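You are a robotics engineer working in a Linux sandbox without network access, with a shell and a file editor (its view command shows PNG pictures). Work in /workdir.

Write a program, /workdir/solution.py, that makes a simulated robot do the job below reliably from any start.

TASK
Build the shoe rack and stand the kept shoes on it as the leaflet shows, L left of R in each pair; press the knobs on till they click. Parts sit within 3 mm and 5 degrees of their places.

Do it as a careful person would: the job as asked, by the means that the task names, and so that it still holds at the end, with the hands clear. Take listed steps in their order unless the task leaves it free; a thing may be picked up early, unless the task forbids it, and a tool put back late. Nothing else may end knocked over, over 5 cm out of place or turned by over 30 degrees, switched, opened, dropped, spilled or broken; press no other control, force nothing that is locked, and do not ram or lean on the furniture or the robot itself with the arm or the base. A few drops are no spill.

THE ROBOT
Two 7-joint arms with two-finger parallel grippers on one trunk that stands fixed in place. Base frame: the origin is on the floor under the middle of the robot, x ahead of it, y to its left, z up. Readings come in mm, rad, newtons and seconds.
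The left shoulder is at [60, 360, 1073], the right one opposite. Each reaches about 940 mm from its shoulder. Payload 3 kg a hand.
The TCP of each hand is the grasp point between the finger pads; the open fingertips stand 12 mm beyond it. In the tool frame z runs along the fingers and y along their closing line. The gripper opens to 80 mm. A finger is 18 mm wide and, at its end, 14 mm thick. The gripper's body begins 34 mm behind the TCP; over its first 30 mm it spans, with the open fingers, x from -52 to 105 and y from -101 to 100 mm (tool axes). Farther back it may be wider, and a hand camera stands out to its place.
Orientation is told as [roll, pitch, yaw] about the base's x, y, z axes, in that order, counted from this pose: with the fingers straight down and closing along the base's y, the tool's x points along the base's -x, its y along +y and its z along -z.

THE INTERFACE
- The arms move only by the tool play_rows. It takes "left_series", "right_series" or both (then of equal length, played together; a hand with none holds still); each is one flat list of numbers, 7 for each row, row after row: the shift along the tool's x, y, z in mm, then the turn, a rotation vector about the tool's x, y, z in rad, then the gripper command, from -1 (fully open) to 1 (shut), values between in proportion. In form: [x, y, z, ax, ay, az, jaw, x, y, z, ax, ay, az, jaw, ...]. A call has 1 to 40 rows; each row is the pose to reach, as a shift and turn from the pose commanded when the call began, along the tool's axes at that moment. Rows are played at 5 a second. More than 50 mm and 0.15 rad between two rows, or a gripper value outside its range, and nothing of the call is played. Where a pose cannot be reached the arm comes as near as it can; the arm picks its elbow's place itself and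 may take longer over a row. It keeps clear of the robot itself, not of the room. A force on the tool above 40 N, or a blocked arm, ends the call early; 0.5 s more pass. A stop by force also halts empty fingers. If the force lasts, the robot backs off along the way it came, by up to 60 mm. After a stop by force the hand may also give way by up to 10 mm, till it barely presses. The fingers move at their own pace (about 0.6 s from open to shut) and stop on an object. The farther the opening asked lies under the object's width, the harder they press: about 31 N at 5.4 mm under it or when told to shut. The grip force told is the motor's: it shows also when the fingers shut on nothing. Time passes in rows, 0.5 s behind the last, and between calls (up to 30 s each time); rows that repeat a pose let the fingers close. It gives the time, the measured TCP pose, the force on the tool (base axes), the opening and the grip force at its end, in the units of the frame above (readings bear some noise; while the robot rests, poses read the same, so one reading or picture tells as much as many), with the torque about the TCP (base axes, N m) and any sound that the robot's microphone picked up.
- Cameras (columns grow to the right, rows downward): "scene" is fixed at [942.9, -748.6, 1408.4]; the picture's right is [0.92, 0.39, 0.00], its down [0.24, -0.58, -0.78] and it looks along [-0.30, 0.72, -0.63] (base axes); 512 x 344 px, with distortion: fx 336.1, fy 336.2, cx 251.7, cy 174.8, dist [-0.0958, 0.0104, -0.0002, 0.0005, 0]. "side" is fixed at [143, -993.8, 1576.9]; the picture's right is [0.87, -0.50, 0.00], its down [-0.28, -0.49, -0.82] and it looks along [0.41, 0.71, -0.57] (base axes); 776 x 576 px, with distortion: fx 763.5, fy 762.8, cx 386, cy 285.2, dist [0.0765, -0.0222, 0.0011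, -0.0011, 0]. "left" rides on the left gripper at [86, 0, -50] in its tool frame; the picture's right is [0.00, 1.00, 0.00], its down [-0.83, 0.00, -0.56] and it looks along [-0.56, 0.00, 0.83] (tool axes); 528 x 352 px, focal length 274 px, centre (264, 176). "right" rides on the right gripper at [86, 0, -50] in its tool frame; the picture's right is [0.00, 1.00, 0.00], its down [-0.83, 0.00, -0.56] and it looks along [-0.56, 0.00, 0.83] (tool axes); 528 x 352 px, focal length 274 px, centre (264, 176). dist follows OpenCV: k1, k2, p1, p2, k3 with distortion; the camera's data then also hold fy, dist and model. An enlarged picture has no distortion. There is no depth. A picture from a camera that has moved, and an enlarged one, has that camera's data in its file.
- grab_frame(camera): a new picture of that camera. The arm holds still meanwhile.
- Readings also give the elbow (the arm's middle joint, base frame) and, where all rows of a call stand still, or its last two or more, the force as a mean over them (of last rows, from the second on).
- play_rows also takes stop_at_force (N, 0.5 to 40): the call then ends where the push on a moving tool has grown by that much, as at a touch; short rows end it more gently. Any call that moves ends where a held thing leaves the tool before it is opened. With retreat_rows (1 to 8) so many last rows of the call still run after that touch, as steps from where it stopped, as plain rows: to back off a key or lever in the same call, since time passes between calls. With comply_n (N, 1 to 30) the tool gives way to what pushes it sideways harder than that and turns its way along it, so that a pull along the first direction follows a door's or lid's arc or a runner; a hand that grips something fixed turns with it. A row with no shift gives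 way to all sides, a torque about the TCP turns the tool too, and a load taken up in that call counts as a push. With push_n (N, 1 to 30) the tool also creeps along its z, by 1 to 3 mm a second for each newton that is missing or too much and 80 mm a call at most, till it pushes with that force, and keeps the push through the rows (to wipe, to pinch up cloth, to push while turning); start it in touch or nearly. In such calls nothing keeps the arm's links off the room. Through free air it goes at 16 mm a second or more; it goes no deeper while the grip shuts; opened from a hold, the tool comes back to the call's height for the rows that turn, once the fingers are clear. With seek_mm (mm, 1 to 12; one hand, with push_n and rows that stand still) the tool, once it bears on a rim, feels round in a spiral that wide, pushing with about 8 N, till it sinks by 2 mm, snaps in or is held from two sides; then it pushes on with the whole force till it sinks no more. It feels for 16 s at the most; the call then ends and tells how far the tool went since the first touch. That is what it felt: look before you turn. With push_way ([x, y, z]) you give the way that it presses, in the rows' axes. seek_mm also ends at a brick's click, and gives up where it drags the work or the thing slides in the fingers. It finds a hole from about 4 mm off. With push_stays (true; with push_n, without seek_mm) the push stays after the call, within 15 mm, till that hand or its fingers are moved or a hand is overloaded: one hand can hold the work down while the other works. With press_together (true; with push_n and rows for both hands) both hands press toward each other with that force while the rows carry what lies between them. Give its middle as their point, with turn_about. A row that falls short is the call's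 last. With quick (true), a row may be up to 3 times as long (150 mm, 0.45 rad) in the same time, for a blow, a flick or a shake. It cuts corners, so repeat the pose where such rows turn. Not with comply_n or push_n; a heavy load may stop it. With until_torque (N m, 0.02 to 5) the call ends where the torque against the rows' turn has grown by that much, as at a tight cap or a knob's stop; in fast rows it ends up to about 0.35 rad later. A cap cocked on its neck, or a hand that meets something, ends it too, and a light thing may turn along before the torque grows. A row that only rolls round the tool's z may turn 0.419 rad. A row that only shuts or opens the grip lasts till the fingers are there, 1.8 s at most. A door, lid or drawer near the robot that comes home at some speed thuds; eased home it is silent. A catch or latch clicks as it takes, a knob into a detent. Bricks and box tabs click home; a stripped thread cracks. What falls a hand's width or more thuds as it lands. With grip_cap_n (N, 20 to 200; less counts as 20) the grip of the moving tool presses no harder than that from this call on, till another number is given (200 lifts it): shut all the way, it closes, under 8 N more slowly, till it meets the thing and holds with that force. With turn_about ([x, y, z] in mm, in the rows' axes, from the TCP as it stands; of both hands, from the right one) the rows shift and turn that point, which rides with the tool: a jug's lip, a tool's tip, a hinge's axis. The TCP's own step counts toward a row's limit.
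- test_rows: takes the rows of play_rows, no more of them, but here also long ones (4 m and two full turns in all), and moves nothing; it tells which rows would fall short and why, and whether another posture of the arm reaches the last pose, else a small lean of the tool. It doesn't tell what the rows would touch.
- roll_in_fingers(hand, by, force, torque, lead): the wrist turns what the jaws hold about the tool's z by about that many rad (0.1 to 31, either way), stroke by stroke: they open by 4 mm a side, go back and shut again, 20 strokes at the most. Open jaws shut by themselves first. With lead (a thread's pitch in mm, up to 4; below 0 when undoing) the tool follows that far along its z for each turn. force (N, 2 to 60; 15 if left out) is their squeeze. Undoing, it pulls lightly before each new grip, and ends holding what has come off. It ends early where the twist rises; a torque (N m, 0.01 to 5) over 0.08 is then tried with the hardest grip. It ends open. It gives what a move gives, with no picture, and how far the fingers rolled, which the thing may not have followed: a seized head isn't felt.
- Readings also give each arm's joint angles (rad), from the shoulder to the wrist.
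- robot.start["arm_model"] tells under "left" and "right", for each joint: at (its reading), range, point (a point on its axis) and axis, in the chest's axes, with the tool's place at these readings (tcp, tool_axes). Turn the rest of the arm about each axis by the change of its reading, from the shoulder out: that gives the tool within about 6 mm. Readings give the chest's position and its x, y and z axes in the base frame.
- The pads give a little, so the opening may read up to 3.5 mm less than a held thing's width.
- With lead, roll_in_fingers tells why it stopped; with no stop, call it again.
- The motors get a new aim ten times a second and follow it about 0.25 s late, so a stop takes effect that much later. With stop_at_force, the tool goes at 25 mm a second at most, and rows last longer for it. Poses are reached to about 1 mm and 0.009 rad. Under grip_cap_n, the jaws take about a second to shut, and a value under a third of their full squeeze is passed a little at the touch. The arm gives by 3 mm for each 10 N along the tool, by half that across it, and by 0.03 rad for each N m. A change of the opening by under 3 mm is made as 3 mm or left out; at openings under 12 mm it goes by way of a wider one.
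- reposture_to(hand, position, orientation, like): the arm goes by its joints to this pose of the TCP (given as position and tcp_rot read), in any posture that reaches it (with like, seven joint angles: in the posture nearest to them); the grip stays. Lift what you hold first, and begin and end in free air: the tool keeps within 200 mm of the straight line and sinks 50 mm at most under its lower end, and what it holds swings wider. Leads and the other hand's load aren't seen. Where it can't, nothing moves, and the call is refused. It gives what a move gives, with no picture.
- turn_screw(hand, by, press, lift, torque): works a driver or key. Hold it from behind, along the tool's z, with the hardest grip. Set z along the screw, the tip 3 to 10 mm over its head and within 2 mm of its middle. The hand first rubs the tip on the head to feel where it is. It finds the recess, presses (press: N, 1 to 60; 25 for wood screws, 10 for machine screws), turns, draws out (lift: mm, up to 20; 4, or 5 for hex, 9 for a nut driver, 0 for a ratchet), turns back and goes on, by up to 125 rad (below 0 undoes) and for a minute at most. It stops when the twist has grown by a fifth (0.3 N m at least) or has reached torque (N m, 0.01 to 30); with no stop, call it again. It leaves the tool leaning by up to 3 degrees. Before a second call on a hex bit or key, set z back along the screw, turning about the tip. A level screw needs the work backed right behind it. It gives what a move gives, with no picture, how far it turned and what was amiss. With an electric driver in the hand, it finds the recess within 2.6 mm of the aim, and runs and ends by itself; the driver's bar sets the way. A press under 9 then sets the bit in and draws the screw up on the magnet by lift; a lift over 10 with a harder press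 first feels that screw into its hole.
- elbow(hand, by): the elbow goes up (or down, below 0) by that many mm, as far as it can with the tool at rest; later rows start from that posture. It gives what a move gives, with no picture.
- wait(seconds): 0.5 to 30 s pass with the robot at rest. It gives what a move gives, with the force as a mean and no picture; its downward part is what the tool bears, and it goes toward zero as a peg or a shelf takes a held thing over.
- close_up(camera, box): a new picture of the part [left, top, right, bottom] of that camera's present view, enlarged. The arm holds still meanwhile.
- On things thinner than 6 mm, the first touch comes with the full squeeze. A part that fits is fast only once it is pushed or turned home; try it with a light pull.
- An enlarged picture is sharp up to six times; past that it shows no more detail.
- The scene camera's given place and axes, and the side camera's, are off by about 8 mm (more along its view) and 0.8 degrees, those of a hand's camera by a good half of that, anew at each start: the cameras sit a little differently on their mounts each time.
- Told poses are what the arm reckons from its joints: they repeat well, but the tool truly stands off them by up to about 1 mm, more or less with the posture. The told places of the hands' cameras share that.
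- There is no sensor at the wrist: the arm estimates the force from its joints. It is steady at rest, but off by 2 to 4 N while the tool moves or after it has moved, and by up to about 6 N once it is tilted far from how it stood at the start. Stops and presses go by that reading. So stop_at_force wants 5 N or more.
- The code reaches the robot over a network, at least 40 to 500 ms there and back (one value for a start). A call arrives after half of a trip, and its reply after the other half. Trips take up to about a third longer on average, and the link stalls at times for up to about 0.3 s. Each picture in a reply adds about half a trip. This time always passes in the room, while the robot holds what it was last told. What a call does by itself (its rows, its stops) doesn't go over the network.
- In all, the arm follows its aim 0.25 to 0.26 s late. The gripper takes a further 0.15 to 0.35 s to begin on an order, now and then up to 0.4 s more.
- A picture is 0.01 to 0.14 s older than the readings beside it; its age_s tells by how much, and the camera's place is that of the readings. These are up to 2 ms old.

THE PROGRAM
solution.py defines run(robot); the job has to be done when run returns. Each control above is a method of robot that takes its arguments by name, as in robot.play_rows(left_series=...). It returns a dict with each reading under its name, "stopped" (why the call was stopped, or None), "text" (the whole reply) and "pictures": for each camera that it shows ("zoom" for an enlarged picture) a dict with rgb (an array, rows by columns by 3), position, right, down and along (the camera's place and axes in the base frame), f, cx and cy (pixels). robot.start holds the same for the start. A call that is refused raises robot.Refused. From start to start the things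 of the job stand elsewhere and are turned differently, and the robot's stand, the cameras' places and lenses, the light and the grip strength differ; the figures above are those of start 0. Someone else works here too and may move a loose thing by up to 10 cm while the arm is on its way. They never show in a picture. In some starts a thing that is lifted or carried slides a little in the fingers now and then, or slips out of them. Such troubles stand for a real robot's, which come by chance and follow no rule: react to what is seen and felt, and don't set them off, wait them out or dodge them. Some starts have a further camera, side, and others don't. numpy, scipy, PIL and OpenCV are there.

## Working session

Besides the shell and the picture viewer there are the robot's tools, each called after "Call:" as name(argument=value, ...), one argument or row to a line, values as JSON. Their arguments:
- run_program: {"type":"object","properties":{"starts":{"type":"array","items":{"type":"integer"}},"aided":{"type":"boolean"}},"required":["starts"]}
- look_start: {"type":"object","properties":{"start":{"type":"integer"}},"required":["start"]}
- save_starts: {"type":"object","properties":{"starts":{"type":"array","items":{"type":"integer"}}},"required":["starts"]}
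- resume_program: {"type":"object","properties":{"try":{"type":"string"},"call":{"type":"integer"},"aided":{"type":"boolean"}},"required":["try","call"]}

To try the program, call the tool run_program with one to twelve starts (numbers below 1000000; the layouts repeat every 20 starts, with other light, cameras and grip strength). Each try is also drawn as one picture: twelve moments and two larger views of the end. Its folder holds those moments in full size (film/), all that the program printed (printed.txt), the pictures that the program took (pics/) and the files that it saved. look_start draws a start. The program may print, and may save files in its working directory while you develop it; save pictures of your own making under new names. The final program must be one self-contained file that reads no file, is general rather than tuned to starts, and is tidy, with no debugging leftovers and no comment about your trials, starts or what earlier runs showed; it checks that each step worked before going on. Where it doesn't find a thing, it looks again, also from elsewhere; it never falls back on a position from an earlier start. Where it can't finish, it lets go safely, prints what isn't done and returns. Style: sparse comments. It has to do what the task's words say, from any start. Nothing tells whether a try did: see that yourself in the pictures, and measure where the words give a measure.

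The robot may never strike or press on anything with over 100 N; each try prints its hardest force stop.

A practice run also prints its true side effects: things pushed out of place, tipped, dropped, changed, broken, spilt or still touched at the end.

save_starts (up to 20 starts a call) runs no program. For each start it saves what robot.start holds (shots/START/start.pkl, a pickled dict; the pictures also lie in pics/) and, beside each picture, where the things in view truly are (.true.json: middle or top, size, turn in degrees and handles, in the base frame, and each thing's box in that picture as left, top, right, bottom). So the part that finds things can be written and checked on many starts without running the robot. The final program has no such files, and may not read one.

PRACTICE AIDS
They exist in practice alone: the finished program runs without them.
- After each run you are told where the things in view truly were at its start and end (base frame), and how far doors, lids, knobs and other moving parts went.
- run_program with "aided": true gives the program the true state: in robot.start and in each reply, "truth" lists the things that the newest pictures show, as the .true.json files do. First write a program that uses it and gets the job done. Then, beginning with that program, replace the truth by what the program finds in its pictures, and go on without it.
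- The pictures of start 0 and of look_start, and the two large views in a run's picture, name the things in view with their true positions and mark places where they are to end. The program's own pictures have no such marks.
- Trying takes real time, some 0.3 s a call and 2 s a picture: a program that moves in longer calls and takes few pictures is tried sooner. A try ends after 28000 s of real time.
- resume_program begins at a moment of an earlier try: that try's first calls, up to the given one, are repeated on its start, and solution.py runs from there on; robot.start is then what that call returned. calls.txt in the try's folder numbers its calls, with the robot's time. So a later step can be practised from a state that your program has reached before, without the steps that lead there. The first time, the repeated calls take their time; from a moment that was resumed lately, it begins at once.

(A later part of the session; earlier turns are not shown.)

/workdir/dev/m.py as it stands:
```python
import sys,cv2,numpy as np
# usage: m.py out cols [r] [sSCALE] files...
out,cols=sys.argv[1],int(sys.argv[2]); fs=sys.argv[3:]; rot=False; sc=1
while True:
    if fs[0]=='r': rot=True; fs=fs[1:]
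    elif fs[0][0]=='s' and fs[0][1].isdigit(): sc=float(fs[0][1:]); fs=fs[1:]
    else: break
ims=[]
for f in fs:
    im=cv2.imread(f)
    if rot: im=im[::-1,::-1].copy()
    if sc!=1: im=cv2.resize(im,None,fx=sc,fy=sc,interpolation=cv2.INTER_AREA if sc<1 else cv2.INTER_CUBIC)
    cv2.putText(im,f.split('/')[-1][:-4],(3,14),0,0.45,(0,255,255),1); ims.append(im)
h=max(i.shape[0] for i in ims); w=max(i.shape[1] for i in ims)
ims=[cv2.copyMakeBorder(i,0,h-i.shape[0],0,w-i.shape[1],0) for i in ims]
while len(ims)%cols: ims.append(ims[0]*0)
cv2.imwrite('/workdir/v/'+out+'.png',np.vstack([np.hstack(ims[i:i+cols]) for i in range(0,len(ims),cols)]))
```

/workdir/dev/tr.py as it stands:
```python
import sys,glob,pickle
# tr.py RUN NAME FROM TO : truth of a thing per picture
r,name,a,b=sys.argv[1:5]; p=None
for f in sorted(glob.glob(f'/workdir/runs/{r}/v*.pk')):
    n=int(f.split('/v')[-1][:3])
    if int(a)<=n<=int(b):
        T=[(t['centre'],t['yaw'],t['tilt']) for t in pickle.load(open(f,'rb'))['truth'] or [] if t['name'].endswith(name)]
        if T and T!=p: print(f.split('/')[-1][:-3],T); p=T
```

View /workdir/runs/035_start112/film.png

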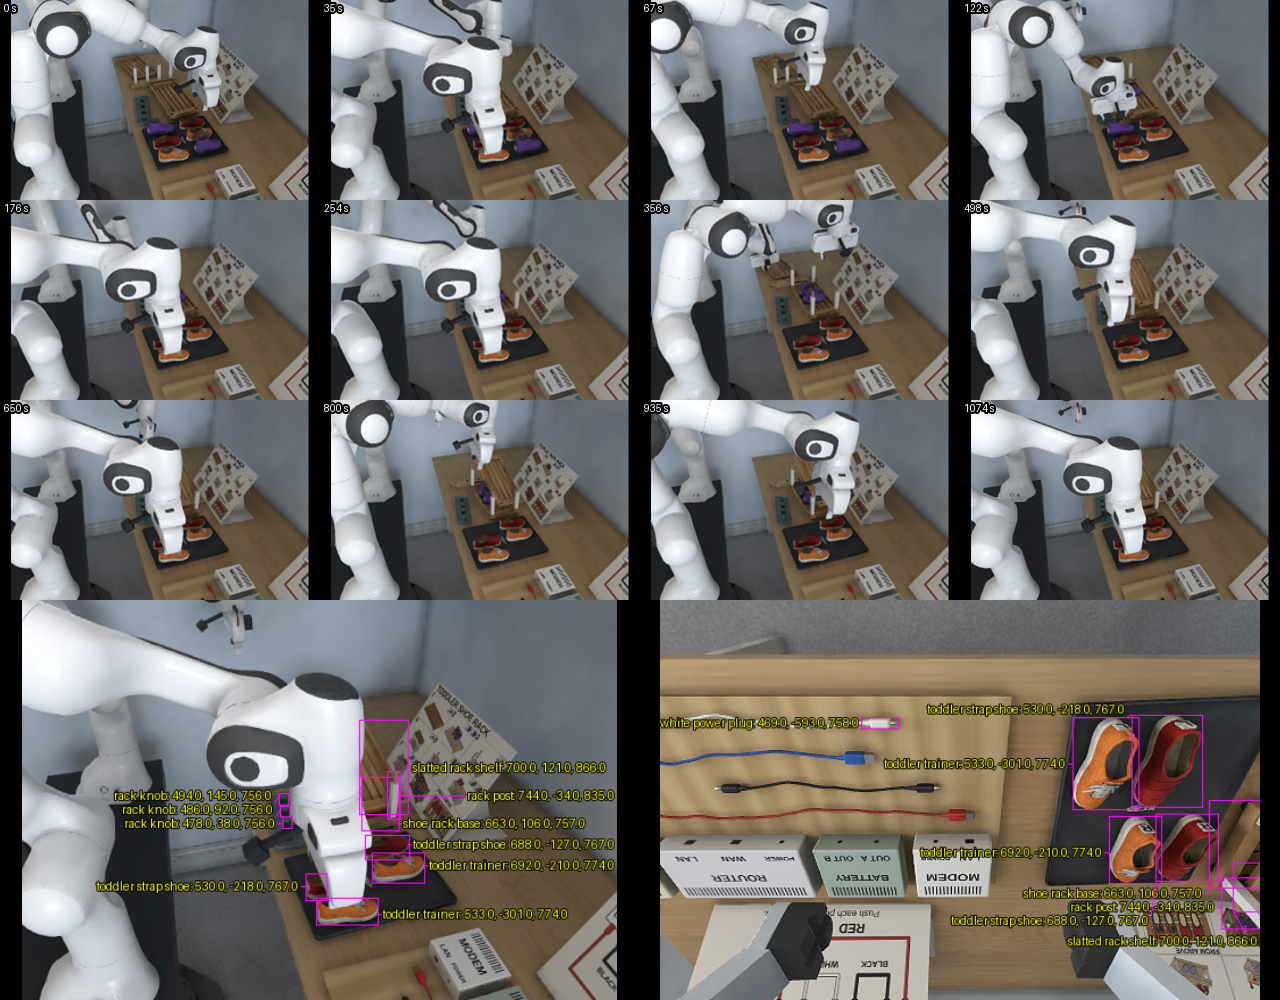

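```bash
cd /workdir && ls runs/035_start112 | grep png | sed -n 58,100p | tr '\n' ' '; python dev/m.py v/a.png 3 $(ls runs/035_start112/v0{61,62,63,66,78,82,86,90,94}_*.png)
```

```text
v057_corner_views-view.png v058_corner_views-view.png v059_corner_views-view.png v060_sight-view.png v061_sight-view.png v062_search-view.png v063_search-view.png v064_search-view.png v065_search-view.png v066_notice-view.png v067_notice-view.png v068_notice-view.png v069_search-view.png v070_notice-view.png v071_notice-view.png v072_notice-view.png v073_search-view.png v074_notice-view.png v075_search-view.png v076_search-view.png v077_search-view.png v078_search-view.png v079_notice-view.png v080_notice-view.png v081_notice-view.png v082_search-view.png v083_notice-view.png v084_notice-view.png v085_notice-view.png v086_search-view.png v087_notice-view.png v088_notice-view.png v089_notice-view.png v090_search-view.png v091_notice-view.png v092_notice-view.png v093_notice-view.png v094_search-view.png v095_notice-view.png v096_notice-view.png v097_notice-view.png v098_search-view.png v099_notice-view.png 
```

View /workdir/v/a.png

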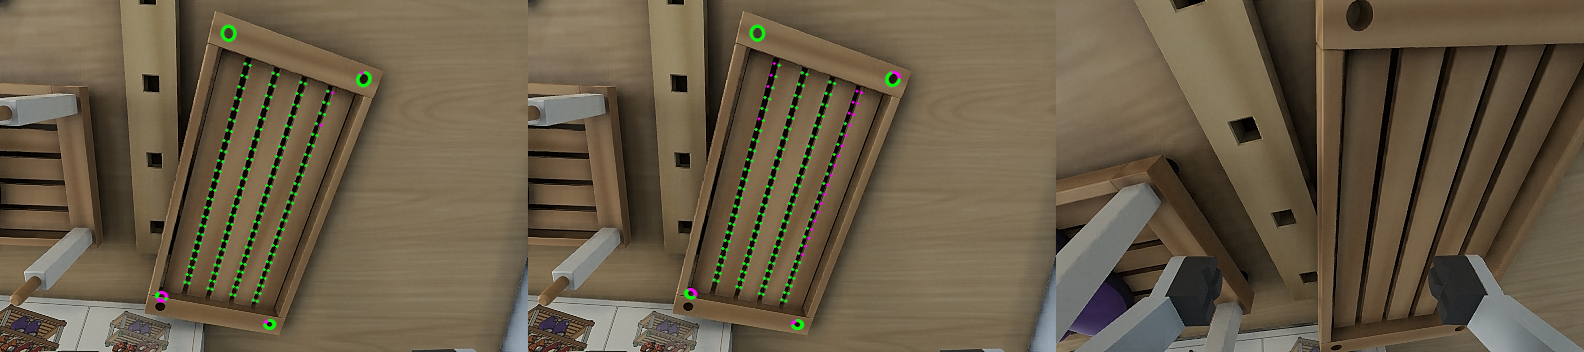

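```bash
cd /workdir && cat src/3job.py
```

```text
# ---------------------------------------------------------------- the job

TOP = Post.BODY + Shelf.height
RELEASE = 7.0
Step = collections.namedtuple("Step", "like place")
Plan = collections.namedtuple("Plan", "arm hold slant width opening spin")


def leaflet():
    """The things in the leaflet's order, each with its place counted from the top of the base."""
    def pair(kind, y, z):
        return [Step(Shoe(kind, side), shift(0, y + 31.5 * side, z + Frame.SLATS)) for side in (1, -1)]

    return [*pair("boot", 0, 0),
            *(Step(Post(), rigid(corner)) for corner in Frame.CORNERS),
            Step(Shelf(), shift(z=TOP)),
            *(Step(Knob(), rigid(corner) @ shift(z=TOP + 0.5)) for corner in Frame.CORNERS),
            *pair("strap shoe", 67, TOP),
            *pair("trainer", -67, TOP)]


def way_out(pose):
    """The direction in which fingers come clear of a thing."""
    return pose[:3, 2] if lean(pose) < 60 else np.array([0, 0, 1.0])


def headroom(thing, grasp):
    """How far a thing stands out beyond the place where it is gripped."""
    return ((put(thing.pose, thing.bounds) - at(grasp)) @ way_out(thing.pose)).max()


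def on_table(thing):
    return lean(thing.pose) < 1 and put(thing.pose, thing.bounds)[:, 2].min() < TABLE + 8


class Job:
    def __init__(self, robot):
        self.robot = robot
        self.arms = self.left, self.right = Arm(robot, "left"), Arm(robot, "right")
        self.base = Base()
        self.todo = leaflet()
        self.built = {self.base: np.eye(4)}
        self.loose = []
        self.strayed = {}
        self.vacant = collections.defaultdict(list)
        self.corrections = collections.Counter()
        self.held = self.holder = self.in_hand = self.grip = None
        self.misses = 0
        self.tried = []
        self.watcher = None
        self.latest = self.right, None

    # ------------------------------------------------------------ moving about

    def scene(self):
        things = [*self.built, *self.loose]
        return {thing: thing.pose for thing in things if thing.pose is not None and thing is not self.held}

    def obstacles(self, but=None):
        return np.vstack([np.zeros((0, 3)), *(put(pose, thing.surface)
                                              for thing, pose in self.scene().items() if thing is not but)])

    def moving_parts(self, arm, opening):
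        """The hand and its load, with their places in the tool frame; the load may slide down."""
        load = [(self.held, self.in_hand @ shift(z=z)) for z in (0, -20)] if arm is self.holder else []
        return [(Hand(opening or arm.width), np.eye(4)), *load]

    def travel(self, arm, goal, opening=None):
        """Takes the hand up, over everything and down to a goal, or as near as it reaches."""
        points, parts, goal = self.obstacles(), self.moving_parts(arm, opening), arm.within_reach(goal)
        hang = max(goal[2, 3] - put(goal @ offset, part.bounds)[:, 2].min() for part, offset in parts)
        height = max(arm.aim[2, 3], goal[2, 3])
        if norm((at(goal) - at(arm.aim))[:2]) > 60:
            height = max(height, TABLE + 95 + hang)
        while True:
            up, over = (arm.within_reach(at_height(pose, height)) for pose in (arm.aim, goal))
            gaps = [min(part.gap(pose @ offset, points) for part, offset in parts)
                    for pose in arm.between(up, over, 20)]
            if min(gaps) > min(14, apart(up, over)[0] + 3 * apart(up, over)[1]) or height > 1080:
                break
            height += 15
        if arm is not self.holder and height > 990 and apart(up, over)[0] > 150:
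            arm.untwist(up)
        arm.go(up, over, goal, pace=30 if arm is self.holder else 45, opening=opening)

    def hover(self, arm, pose):
        """Takes the hand to a pose for looking, or as much higher as it needs to be."""
        opening = None if arm is self.holder else OPEN
        points, parts = self.obstacles(), self.moving_parts(arm, opening)
        while not all(part.comes_down(arm.within_reach(pose) @ offset, points, 10) for part, offset in parts):
            pose = shift(z=15) @ pose
        self.travel(arm, pose, opening)

    def other(self, arm):
        return self.right if arm is self.left else self.left

    def rest(self, arm):
        beside = 0 if self.base.pose is None else self.base.pose[1, 3]
        return hand((440, max(beside + 390, 370), 1090) if arm is self.left else (420, -500, 1080))

    def park(self, arm):
        if apart(arm.aim, self.rest(arm))[0] > 30:
            self.travel(arm, self.rest(arm))

    def make_way(self, arm):
        self.park(self.other(arm))

    # ------------------------------------------------------------ looking

    def look(self, arm, points=None, margin=0.12):
        view = arm.look(points, margin)
        view.balance, view.scene = arm.balance, self.scene()
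        view.scene[Hand(self.other(arm).width)] = self.other(arm).pose
        if self.held:
            view.scene[self.held] = self.holder.pose @ self.in_hand
        return view

    def lacks(self, like):
        """Whether more things of a kind are still to be fitted than are known."""
        return (sum(step.like.kind == like.kind for step in self.todo)
                > sum(thing.kind == like.kind for thing in self.loose))

    def forget_moved(self, view, like):
        for thing in self.loose[:]:
            if thing.kind == like.kind and view.shows(view.pixels(put(thing.pose, thing.bounds))).mean() > 0.7:
                pose, share = fit(thing.pose, {thing: np.eye(4)}, [view], RESTING)
                if share < max(thing.least_share, 0.6) or apart(pose, thing.pose)[0] > 6:
                    self.loose.remove(thing)
                    del view.scene[thing]

    def notice(self, arm, view, like):
        """Notes the things of one kind that stand upright on the table in a picture."""
        for guess in like.guesses(view, like.floor):
            known = [put(pose, thing.bounds) for thing, pose in self.scene().items() if thing.kind == like.kind]
            if sample(view.cover(known), view.pixels(put(guess, [like.bounds.mean(0)])))[0]:
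                continue
            thing = copy.copy(like)
            closer = self.look(arm, put(guess, like.bounds), 0.05) if isinstance(like, (Shoe, Frame)) else view
            pose, share = thing.identify(closer, guess)
            if share > max(thing.least_share, 0.65):
                thing.pose = view.scene[thing] = level(pose)
                self.loose.append(thing)
            if not self.lacks(like):
                return

    def admit(self, thing, pose, share):
        if share > thing.least_share:
            thing.pose = settled(pose)
            self.loose.append(thing)
        return thing in self.loose

    def track(self, arm, view, like):
        """Looks from two sides at each patch of a thing's colour, to find it however it lies."""
        for pixel in like.spots(view):
            deck = max((thing for thing in self.built if isinstance(thing, Frame)), key=lambda thing: thing.pose[2, 3])
            place = view.on_plane(pixel, deck.pose[2, 3] + 15)
            if (abs(put(inv(deck.pose), place)[:2]) > (90, 165)).any():
                place = view.on_plane(pixel, TABLE + 30)
            if not (300 < place[0] < 950 and -650 < place[1] < 500):
                continue
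            views, thing = [], copy.copy(like)
            for yaw in (-90 * arm.side, 0):
                self.hover(arm, overlook(place, arm.bearing(place) + yaw, min(place[2] + 220, 1090)))
                views.append(self.look(arm, place + ring(np.ptp(like.bounds) / 2 + 25, 0), 0))
            if self.admit(thing, *thing.tumbled(views, place)):
                return

    def lookouts(self, like):
        """Where to look for a kind of thing: where it was lost, beside the base, then all over the table."""
        if like.kind in self.strayed:
            arm, (x, y, _) = self.strayed[like.kind]
            for aside in (0, 130, -110) if isinstance(like, Shelf) else [0]:
                yield arm, hand((x - 50, y + aside, 1100), 0, 12)
        if self.base.pose is not None:
            x, y, _ = at(self.base.pose)
            yield {Shoe: (self.right, hand((x - 150, y - 310, 1080), 0, 10)),
                   Post: (self.left, hand((x - 110, y + 90, 1080), 30, 5)),
                   Shelf: (self.left, hand((x - 140, y + 370, 1100), 0, 10)),
                   Knob: (self.left, hand((x - 200, y + 30, 1040), 0, 10)),
                   Base: (self.left, hand((x - 120, y + 30, 1100), 0, 10))}[type(like)]
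        for y, x in itertools.product((170, 400, -80, -400), (520, 400, 680)):
            yield self.left if y > 0 else self.right, hand((x, y, 1100), 0, 10)

    def search(self, like):
        """Takes pictures from one lookout after the other."""
        for arm, pose in self.lookouts(like):
            self.make_way(arm)
            self.hover(arm, pose)
            yield arm, self.look(arm)

    def find(self, like):
        """The loose things of a name; they are looked for if none is known."""
        def known():
            return [thing for thing in self.loose if str(thing) == str(like)]

        if known():
            return known()
        views = []
        for arm, view in self.search(like):
            views.append(view)
            for kind in [Shoe(kind) for kind in Shoe.GRIPS] if isinstance(like, Shoe) else [like]:
                self.forget_moved(view, kind)
                may_lean = isinstance(kind, Shoe) or (isinstance(kind, Shelf) and len(views) < 4)
                if self.lacks(kind) and isinstance(kind, Shelf) and len(views) > 2:
                    self.admit(Shelf(), *kind.tumbled(views[-5:]))
                if self.lacks(kind) and not (may_lean and kind.kind in self.strayed):
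                    self.notice(arm, view, kind)
                if self.lacks(kind) and isinstance(kind, Coloured):
                    self.track(arm, view, kind)
            if known():
                return known()
        raise Trouble(f"no {like} is in sight")

    def measure_rack(self, views, prior=None, spread=(20, 20, 1, 0.15, 0.15, 10), reach=8.0):
        if prior is None:
            prior = level(at_height(self.base.pose, TABLE + Base.height))
        parts = {thing: place for thing, place in self.built.items() if not isinstance(thing, Shoe)}
        pose, share = fit(prior, parts, views, spread, reach)
        if share < (0.58 if any(isinstance(thing, Shelf) for thing in parts) else Base.least_share):
            return False
        for thing, place in self.built.items():
            thing.pose = pose @ place
        return True

    def spot_rack(self, arm, view):
        """Finds the rack in a picture, wherever it stands now."""
        if self.base.pose is not None and self.measure_rack([view]):
            return True
        frame, place = [part for part in self.built.items() if isinstance(part[0], Frame)][-1]
        for guess in frame.guesses(view, TABLE + Base.height + place[2, 3] - frame.height):
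            closer = self.look(arm, put(guess, frame.bounds), 0.03)
            seen, share = frame.identify(closer, guess, (20, 20, 15, 0.1, 0.1, 10))
            if share > 0.58 and abs(seen[2, 3] - guess[2, 3]) < 6:
                if self.measure_rack([closer], level(at_height(seen, guess[2, 3])) @ inv(place)):
                    return True
        return False

    def find_rack(self):
        if not any(self.spot_rack(arm, view) for arm, view in self.search(self.base)):
            raise Trouble("the rack's base is not in sight")

    def watch_rack(self, arm):
        """Looks down on the rack to see where it stands now; returns the picture."""
        top = max(thing.pose[2, 3] for thing in self.scene() if isinstance(thing, Frame))
        for yaw in (0, -30 * arm.side, None):
            if yaw is None:
                self.find_rack()
            self.make_way(arm)
            frame = at_height(level(self.base.pose), top)
            self.hover(arm, overlook(at(frame), heading(frame) + (yaw or 0), min(top + 230, 1080)))
            view = self.look(arm, put(frame, corners((-84, 84), (-160, 160), (0, 60))), 0.03)
            if self.spot_rack(arm, view):
                self.watcher = arm
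                return view
        raise Trouble("the rack is not clear to see")

    def align_camera(self, arm):
        """Refines how a camera sits on its hand, by looking at the base from three sides."""
        self.make_way(arm)
        base, sightings = level(at_height(self.base.pose, TABLE + Base.height)), []
        for yaw, height in ((-90, 1020), (45, 980), (0, 945)):
            self.hover(arm, overlook(at(base), heading(base) + yaw * arm.side, height))
            view = self.look(arm, put(base, self.base.bounds), 0.03)
            if self.spot_rack(arm, view):
                sightings.append((view, self.base.measure([view], self.base.pose, (10, 10, 5, 1, 1, 3))[0]))
        if len(sightings) < 3 or max(apart(seen, base)[0] for _, seen in sightings) > 12:
            raise Trouble("the base was not seen in one place from all sides")
        arm.mount = mount_error(sightings, base, Base.CORNERS) @ arm.mount
        arm.balance = self.base.balance(*sightings[-1])

    def prepare(self):
        for arm in self.arms:
            for place in ((520, 230), (450, 380), (600, 120)):
                arm.go(hand((place[0], place[1] * arm.side, 1100), 0, 10))
                if arm.calibrate():
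                    break
        if not self.spot_rack(self.left, self.look(self.left)):
            self.find_rack()
        self.find(Post())
        for arm in self.arms:
            self.align_camera(arm)

    # ------------------------------------------------------------ choosing a grip

    def plan(self, thing, start, goal):
        """The easiest grip that reaches a thing at both its start and its goal, clear of all else."""
        def strain(arm, pose):
            stretch = arm.stretch(shift(z=25) @ pose if pose[2, 3] > 860 else pose)
            twist, tilt = abs(arm.twist(pose)), lean(pose @ DOWN)
            if stretch > 706 or twist > 150 or tilt > 57:
                return np.inf
            spacing = norm((put(pose, [(0, 0, 0), (70, 0, 0)]) - at(self.rest(self.other(arm))))[:, :2], axis=1).min()
            return (max(stretch - 670, 0) / 2 + stretch / 40 + max(twist - 60, 0) / 8 + twist / 50 + tilt / 2
                    + max(195 - spacing, 0))

        options = []
        arms = [self.left] if isinstance(thing, Shelf) else self.arms
        for arm, (hold, width, rank), slant in itertools.product(arms, thing.holds(), thing.slants):
            grasp = start @ hold @ turn(slant)
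            setbacks = sum(used is arm and apart(tried, grasp)[1] < 25 for used, tried in self.tried[1:])
            cost = strain(arm, grasp) + 25 * rank + 3 * abs(slant) + 6 * (arm is not self.watcher) + 12 * setbacks
            for spin in [turn(yaw=yaw) for yaw in thing.spins if cost < np.inf]:
< truncated lines 305-307 >
...in ((16, 10), (16, 2), (9, 2)) if whole < np.inf]
        points = self.obstacles(but=thing)
        for _, room, plan in sorted(options, key=lambda option: option[0]):
            ends = start @ plan.hold @ plan.slant, goal @ plan.spin @ plan.hold
            if (Hand(plan.opening).comes_down(ends[0], points, room, way_out(start))
                    and Hand(plan.width + RELEASE).comes_down(ends[1], points, 0)
                    and all(lean(end @ DOWN) < 22 or plan.arm.can_reach(end) for end in ends)):
                return plan
        return None

    def move_back(self, thing, goal):
        """Puts a thing where one like it lay before, so that it can be taken to its goal from there."""
        points = self.obstacles(but=thing)
        for spot in self.vacant[type(thing)]:
            free = thing.gap(shift(z=20) @ spot, points) > 5 and self.plan(thing, spot, goal)
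            plan = free and self.plan(thing, thing.pose, spot)
            if plan:
                self.make_way(plan.arm)
                if not isinstance(thing, Shelf):
                    self.sight(thing, plan)
                self.take(thing, plan)
                self.set_down(spot @ plan.spin)
                return True
        return False

    # ------------------------------------------------------------ taking and letting go

    def lose(self, arm, thing, place):
        self.loose = [other for other in self.loose if other is not thing]
        self.strayed[thing.kind] = arm, place

    def sight(self, thing, plan):
        """Measures a thing from close by, on the way to gripping it."""
        arm, name, views = plan.arm, str(thing), []
        for back, up in ((70, 100), (0, 30)):
            grasp = thing.pose @ plan.hold @ plan.slant
            over = grasp if lean(grasp @ DOWN) < 29 else shift(z=30) @ level(grasp @ DOWN) @ DOWN
            self.hover(arm, rigid([0, 0, headroom(thing, grasp) + up] - back * level(grasp @ DOWN)[:3, 0]) @ over)
            views.append(self.look(arm, put(thing.pose, thing.bounds), 0.1))
            pose, share = thing.measure(views, thing.pose, RESTING if lean(thing.pose) < 1 else (2, 2, 2, 1, 1, 1))
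            if min(share, fit(pose, {thing: np.eye(4)}, views[-1:], RESTING, 3.0)[1]) < thing.least_share:
                self.lose(arm, thing, at(thing.pose))
                raise Trouble(f"the {name} is not where it was")
            thing.pose = moved_to(thing.pose, at(pose)) if isinstance(thing, Knob) else settled(pose)
            if str(thing) != name:
                raise Trouble(f"this is the {thing}, not the {name}")

    def take(self, thing, plan):
        arm, grasp = plan.arm, thing.pose @ plan.hold @ plan.slant
        if not Hand(plan.opening).comes_down(grasp, self.obstacles(but=thing), 0, way_out(thing.pose)):
            raise Trouble(f"the {thing} needs another grip where it is now")
        arm.jaws(plan.opening)
        self.travel(arm, rigid((headroom(thing, grasp) + 20) * way_out(thing.pose)) @ grasp)
        if arm.feel(grasp, 8, 5) and apart(arm.pose, grasp)[0] > 3:
            self.lose(arm, thing, at(thing.pose))
            raise Trouble(f"the fingers met something over the {thing}")
        if isinstance(thing, Shelf) and on_table(thing):
            arm.bottom_out()
        arm.jaws(0)
        if abs(arm.width - plan.width) > 2 + 0.15 * plan.width:
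            arm.jaws(max(plan.opening, arm.width + RELEASE))
            self.lose(arm, thing, at(thing.pose))
            raise Trouble(f"the fingers missed the {thing}")
        self.held, self.holder, self.grip, self.misses = thing, arm, plan, 0
        self.in_hand = plan.slant @ inv(arm.pose) @ thing.pose
        self.in_hand[1, 3] = inv(plan.hold)[1, 3]
        if on_table(thing) and not isinstance(thing, Post):
            self.vacant[type(thing)].append(thing.pose)
        arm.go(shift(z=30) @ arm.aim, pace=8)

    def holding(self):
        """Whether a thing is in hand; one that has slipped out is to be looked for again."""
        if self.held and self.holder.width < 0.4 * self.grip.width:
            self.lose(self.holder, self.held, at(self.holder.pose @ self.in_hand))
            self.held = self.holder = None
        return self.held is not None

    def let_go(self):
        arm = self.holder
        self.held.pose = level(arm.pose @ self.in_hand)
        self.held = self.holder = None
        arm.jaws(arm.width + RELEASE + 1)
        arm.go(arm.within_reach(shift(z=55) @ arm.aim), pace=15)

    def set_down(self, pose):
        seat = level(pose) @ inv(self.in_hand)
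        self.travel(self.holder, shift(z=25) @ seat)
        self.holder.feel(shift(z=-40) @ seat, 6)
        self.let_go()

    def recover(self):
        """Frees the hands after a trouble; a thing that will not go in is put back, to be gripped anew."""
        if self.holding():
            self.holder.jaws(0)
            self.misses += 1
        for arm in self.arms:
            if arm.aim[2, 3] < 1000:
                arm.play(arm.route([arm.within_reach(shift(z=50) @ arm.aim)], 10))
        if self.holding() and self.misses >= 3 and not isinstance(self.held, Post):
            self.set_down(self.held.pose)

    # ------------------------------------------------------------ fitting

    def tool_for(self, place, above=0.0):
        """The tool pose that has the held thing so far above a place on the rack."""
        return shift(z=above) @ level(self.base.pose @ place) @ inv(self.in_hand)

    def aside(self):
        """A small shift, another one after each miss."""
        return rigid((0.3 + 0.3 * self.misses) * (self.misses > 1) * ring(1, 0, 7)[3 * self.misses % 7])

    def lower(self, place, force):
        """Lowers the held thing till it bears; returns how far it then stands above its place."""
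        arm, seat = self.holder, self.tool_for(place)
        for _ in range(3):
            before = arm.pose[2, 3] - seat[2, 3]
            arm.feel(at_height(arm.aim, seat[2, 3] - 3), force)
            if "left the tool" in (arm.reply["stopped"] or "") or arm.width < 3:
                raise Trouble(f"the {self.held} slipped from the fingers")
            left = arm.pose[2, 3] - seat[2, 3]
            if not 2.5 < left < min(before, self.held.entry) - 1:
                break
        return left

    def line_up(self, place, above):
        """Brings a post over its socket, or a knob over its dowel; returns a picture of that."""
        arm = self.holder
        self.travel(arm, self.tool_for(place, self.held.entry + above))
        view = self.look(arm, put(self.base.pose @ place, corners((-22, 22), (-22, 22), (0, 10))))
        if not self.measure_rack([view], None, (2, 2, 0.02, 0.01, 0.01, 0.1), 4.0):
            self.watch_rack(arm)
            raise Trouble("the rack's corner is not where it was")
        return view

    def fit_post(self, place):
        arm, post, best = self.holder, self.held, (None, 0.0)
        by_dowel = arm.width < 13
        views = [self.line_up(place, 60 if by_dowel else 40), self.look(arm, put(arm.pose @ self.in_hand, post.bounds))]
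        yaws, slides, spin = ((0, 30, -30), range(12, 40, 4), 8) if by_dowel else ([0], (0, 4, 8), 0.5)
        for pitch, yaw, slide in itertools.product((0, 3, -3), yaws, slides):
            slid = arm.pose @ turn(pitch=pitch) @ inv(self.grip.hold) @ turn(yaw=yaw) @ shift(z=-slide)
            tool, share = fit(arm.pose, {post: inv(arm.pose) @ slid}, views, (0.3, 0.3, 2, 0.4, 1.5, spin), 3.0)
            best = best_of([best, (tool @ inv(arm.pose) @ slid, share - 0.01 * abs(pitch))])
            if share > 0.9:
                break
        if best[1] > 0.3:
            self.in_hand = inv(arm.pose) @ best[0]
        arm.go(self.aside() @ self.tool_for(place, post.entry + 3), pace=12)
        if self.lower(place, 8) > 2.5:
            raise Trouble("the post did not go into its socket")

    def fit_knob(self, place):
        arm = self.holder
        self.line_up(place, 25)
        arm.go(self.aside() @ self.tool_for(place, Knob.entry + 3), pace=12)
        arm.clicked = False
        if self.lower(place, 8) > 8:
            raise Trouble("the knob did not go over its dowel")
        arm.press(25)
        if not arm.clicked:
            raise Trouble("the knob did not click")

    def corner_views(self, pose, heights, half=25):
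        return [self.look(self.right, put(pose, corner + corners((-half, half), (-half, half), heights)))
                for corner in Frame.CORNERS[:3]]

    def watch_posts(self):
        """Sets the right hand's camera beside the rack, to guide the shelf onto the posts."""
        self.hover(self.right, at_height(level(self.base.pose) @ hand((0, -190, 0), 90, -8), 1110))
        whole = self.look(self.right)
        if not (self.spot_rack(self.right, whole) and self.measure_rack(
                [whole, *self.corner_views(self.base.pose, (60, Post.TIP))], self.base.pose, (5, 5, 3, 1, 1, 1), 3.0)):
            raise Trouble("the posts are not where they were")

    def measure_shelf(self):
        """Sees how the shelf hangs in the left hand; returns by how much that has changed."""
        expected, shelf, best = self.left.pose @ self.in_hand, HeldShelf(), (None, 0.0)
        views = self.corner_views(expected @ inv(self.grip.spin), [0], 30)
        for view in views:
            view.scene.pop(self.held)
        for x, z, pitch in itertools.product((0, 7, -7), (2, 8), (0, 2.5, -2.5, 5, -5)):
            slid = self.left.pose @ shift(x, 0, z) @ turn(pitch=pitch) @ self.in_hand
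            best = best_of([best, shelf.measure(views, slid, (5, 10, 5, 3, 1, 1))])
            if best[1] > 0.88:
                break
        if best[1] < 0.8:
            raise Trouble("the shelf's holes are not in sight")
        self.in_hand = inv(self.left.pose) @ best[0]
        return abs(put(best[0], Frame.CORNERS) - put(expected, Frame.CORNERS)).max()

    def regrip_shelf(self, place):
        """Rests the shelf on top of the dowels and takes a full grip of it again."""
        arm = self.left
        self.in_hand = inv(self.grip.hold)
        arm.feel(at_height(arm.aim, self.tool_for(place, Shelf.entry)[2, 3]))
        arm.jaws(self.grip.opening)
        arm.bottom_out()
        arm.jaws(0)
        if not self.holding():
            raise Trouble("the fingers missed the shelf")
        arm.go(shift(z=12) @ arm.aim, pace=8)
        self.measure_shelf()

    def fit_shelf(self, place):
        arm, entry = self.left, Shelf.entry
        if apart(arm.aim, self.tool_for(place, entry))[0] > 260:
            self.travel(arm, self.tool_for(shift(2, 310) @ place, entry + 36))
        self.travel(arm, self.tool_for(shift(2, 6) @ place, entry + 36))
        if not self.attempt(self.measure_shelf) or apart(self.in_hand, inv(self.grip.hold))[1] > 6:
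            self.regrip_shelf(place)
        arm.go(self.tool_for(place, entry + 8), pace=10)
        self.measure_shelf()
        arm.go(self.tool_for(place, entry + 3), pace=10)
        if arm.feel(shift(z=-11) @ arm.aim) or self.measure_shelf() > 3.5 or self.lower(place, 8) > 3:
            raise Trouble("the shelf did not go down on the posts")

    def stand_shoe(self, place):
        self.travel(self.holder, self.tool_for(place, 32))
        if self.lower(place, 5) > 22:
            raise Trouble("the shoe met something over its place")

    def inspect(self):
        """Checks the rack and the shoes in the open; a shoe that is out of place is to be done again."""
        arm, latest = self.latest
        view = self.watch_rack(arm)
        deck = max(place[2, 3] for thing, place in self.built.items() if isinstance(thing, Frame))
        for thing, place in list(self.built.items()):
            if not isinstance(thing, Shoe) or place[2, 3] < deck - 20:
                continue
            goal = self.base.pose @ place
            closer = self.look(arm, put(goal, thing.bounds)) if thing is latest else view
            pose, share = fit(goal, {thing: np.eye(4)}, [closer], RESTING)
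            distance, angle = apart(pose, goal)
            slack = 1 + 0.25 * self.corrections[str(thing)] + 0.8 * (thing is not latest)
            if share < thing.least_share or distance > 1.7 * slack or angle > 3 * slack:
                self.corrections[str(thing)] += 1
                self.todo.insert(0, Step(thing, self.built.pop(thing)))
                if share > thing.least_share:
                    thing.pose = level(pose)
                    self.loose.append(thing)
                else:
                    self.lose(arm, thing, at(goal))

    def fetch(self, step):
        goal = self.base.pose @ step.place
        thing = min(self.find(step.like), key=lambda thing: thing.pose[0, 3] if isinstance(thing, Post)
                    else abs(thing.pose[1, 3] - goal[1, 3]))
        plan = self.plan(thing, thing.pose, goal) if on_table(thing) or not isinstance(thing, Shelf) else None
        if plan is None:
            if self.move_back(thing, goal):
                self.inspect()
            else:
                self.loose.remove(thing)
            raise Trouble(f"no grip took the {thing} straight to its place")
        self.tried.append((plan.arm, thing.pose @ plan.hold))
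        if isinstance(thing, Shelf):
            self.watch_posts()
        elif isinstance(thing, Shoe) and plan.arm is not self.watcher:
            self.watch_rack(plan.arm)
        else:
            self.make_way(plan.arm)
        self.sight(thing, plan)
        self.take(thing, plan)

    def advance(self):
        """Does the next step of the leaflet."""
        if not self.holding():
            self.fetch(self.todo[0])
        arm, thing, place = self.holder, self.held, self.todo[0].place
        fitting = {Post: self.fit_post, Shelf: self.fit_shelf, Knob: self.fit_knob, Shoe: self.stand_shoe}
        fitting[type(thing)](place @ self.grip.spin)
        self.todo.pop(0)
        self.loose.remove(thing)
        self.built[thing] = place
        self.latest, self.tried = (arm, thing), []
        self.attempt(self.let_go)

    def attempt(self, action, *arguments):
        try:
            action(*arguments)
        except (Trouble, self.robot.Refused) as trouble:
            print(f"Trouble: {trouble}")
            return False
        return True

    def persist(self, action, tries=8):
        for _ in range(tries):
            if self.attempt(action):
                return True
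            self.attempt(self.recover)
        return False

    def run(self):
        going = self.persist(self.prepare)
        while going and self.todo:
            going = self.persist(self.advance) and self.persist(self.inspect)
        if self.holding():
            self.attempt(self.set_down, self.held.pose)
        for arm in self.arms:
            self.attempt(self.park, arm)
        if not going:
            print("Not done:", ", ".join(str(step.like) for step in self.todo) or "the last check")


def run(robot):
    Job(robot).run()
```

```bash
cd /workdir && cat dev/m.py; R=runs/035_start112; python dev/m.py v/b.png 3 $R/v061*.png $R/v062*.png $R/v063*.png $R/v064*.png $R/v065*.png $R/v075*.png $R/v078*.png $R/v082*.png $R/v086*.png; ls -la v/ | head; python dev/tr.py 035_start112 shelf 60 66
```

```text
import sys,cv2,numpy as np
# usage: m.py out cols [r] [sSCALE] files...
out,cols=sys.argv[1],int(sys.argv[2]); fs=sys.argv[3:]; rot=False; sc=1
while True:
    if fs[0]=='r': rot=True; fs=fs[1:]
    elif fs[0][0]=='s' and fs[0][1].isdigit(): sc=float(fs[0][1:]); fs=fs[1:]
    else: break
ims=[]
for f in fs:
    im=cv2.imread(f)
    if rot: im=im[::-1,::-1].copy()
    if sc!=1: im=cv2.resize(im,None,fx=sc,fy=sc,interpolation=cv2.INTER_AREA if sc<1 else cv2.INTER_CUBIC)
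    cv2.putText(im,f.split('/')[-1][:-4],(3,14),0,0.45,(0,255,255),1); ims.append(im)
h=max(i.shape[0] for i in ims); w=max(i.shape[1] for i in ims)
ims=[cv2.copyMakeBorder(i,0,h-i.shape[0],0,w-i.shape[1],0) for i in ims]
while len(ims)%cols: ims.append(ims[0]*0)
cv2.imwrite('/workdir/v/'+out+'.png',np.vstack([np.hstack(ims[i:i+cols]) for i in range(0,len(ims),cols)]))
total 11084
drwxr-xr-x 2 agent agent    4096 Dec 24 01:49 .
drwxr-xr-x 9 agent agent    4096 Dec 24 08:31 ..
-rw-r--r-- 1 agent agent  808119 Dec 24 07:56 a.png
-rw-r--r-- 1 agent agent 1485392 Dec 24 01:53 b.png
-rw-r--r-- 1 agent agent 2886174 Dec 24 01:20 scenes0.png
-rw-r--r-- 1 agent agent 2850168 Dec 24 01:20 scenes1.png
-rw-r--r-- 1 agent agent  593907 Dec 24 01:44 sh_b.png
-rw-r--r-- 1 agent agent  607693 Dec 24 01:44 sh_s.png
-rw-r--r-- 1 agent agent  623141 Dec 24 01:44 sh_t.png
v060_sight-view [([542.0, 541.0, 751.0], -165.0, 0)]
v062_search-view [([700.0, 121.0, 866.0], -164.0, 30)]
```

```bash
cd /workdir && R=runs/035_start112; python dev/m.py a 3 $R/v061*.png $R/v062*.png $R/v063*.png $R/v064*.png $R/v065*.png $R/v075*.png $R/v078*.png $R/v082*.png $R/v086*.png; grep -n "" $R/calls.txt | sed -n 174,181p | cut -c1-200
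```

```text
174:174 354.4 s play_rows
175:175 356.4 s play_rows
176:176 358.2 s play_rows
177:177 362.5 s play_rows
178:178 365.6 s play_rows
179:179 368.0 s play_rows
180:180 373.1 s play_rows
181:181 378.9 s play_rows
```

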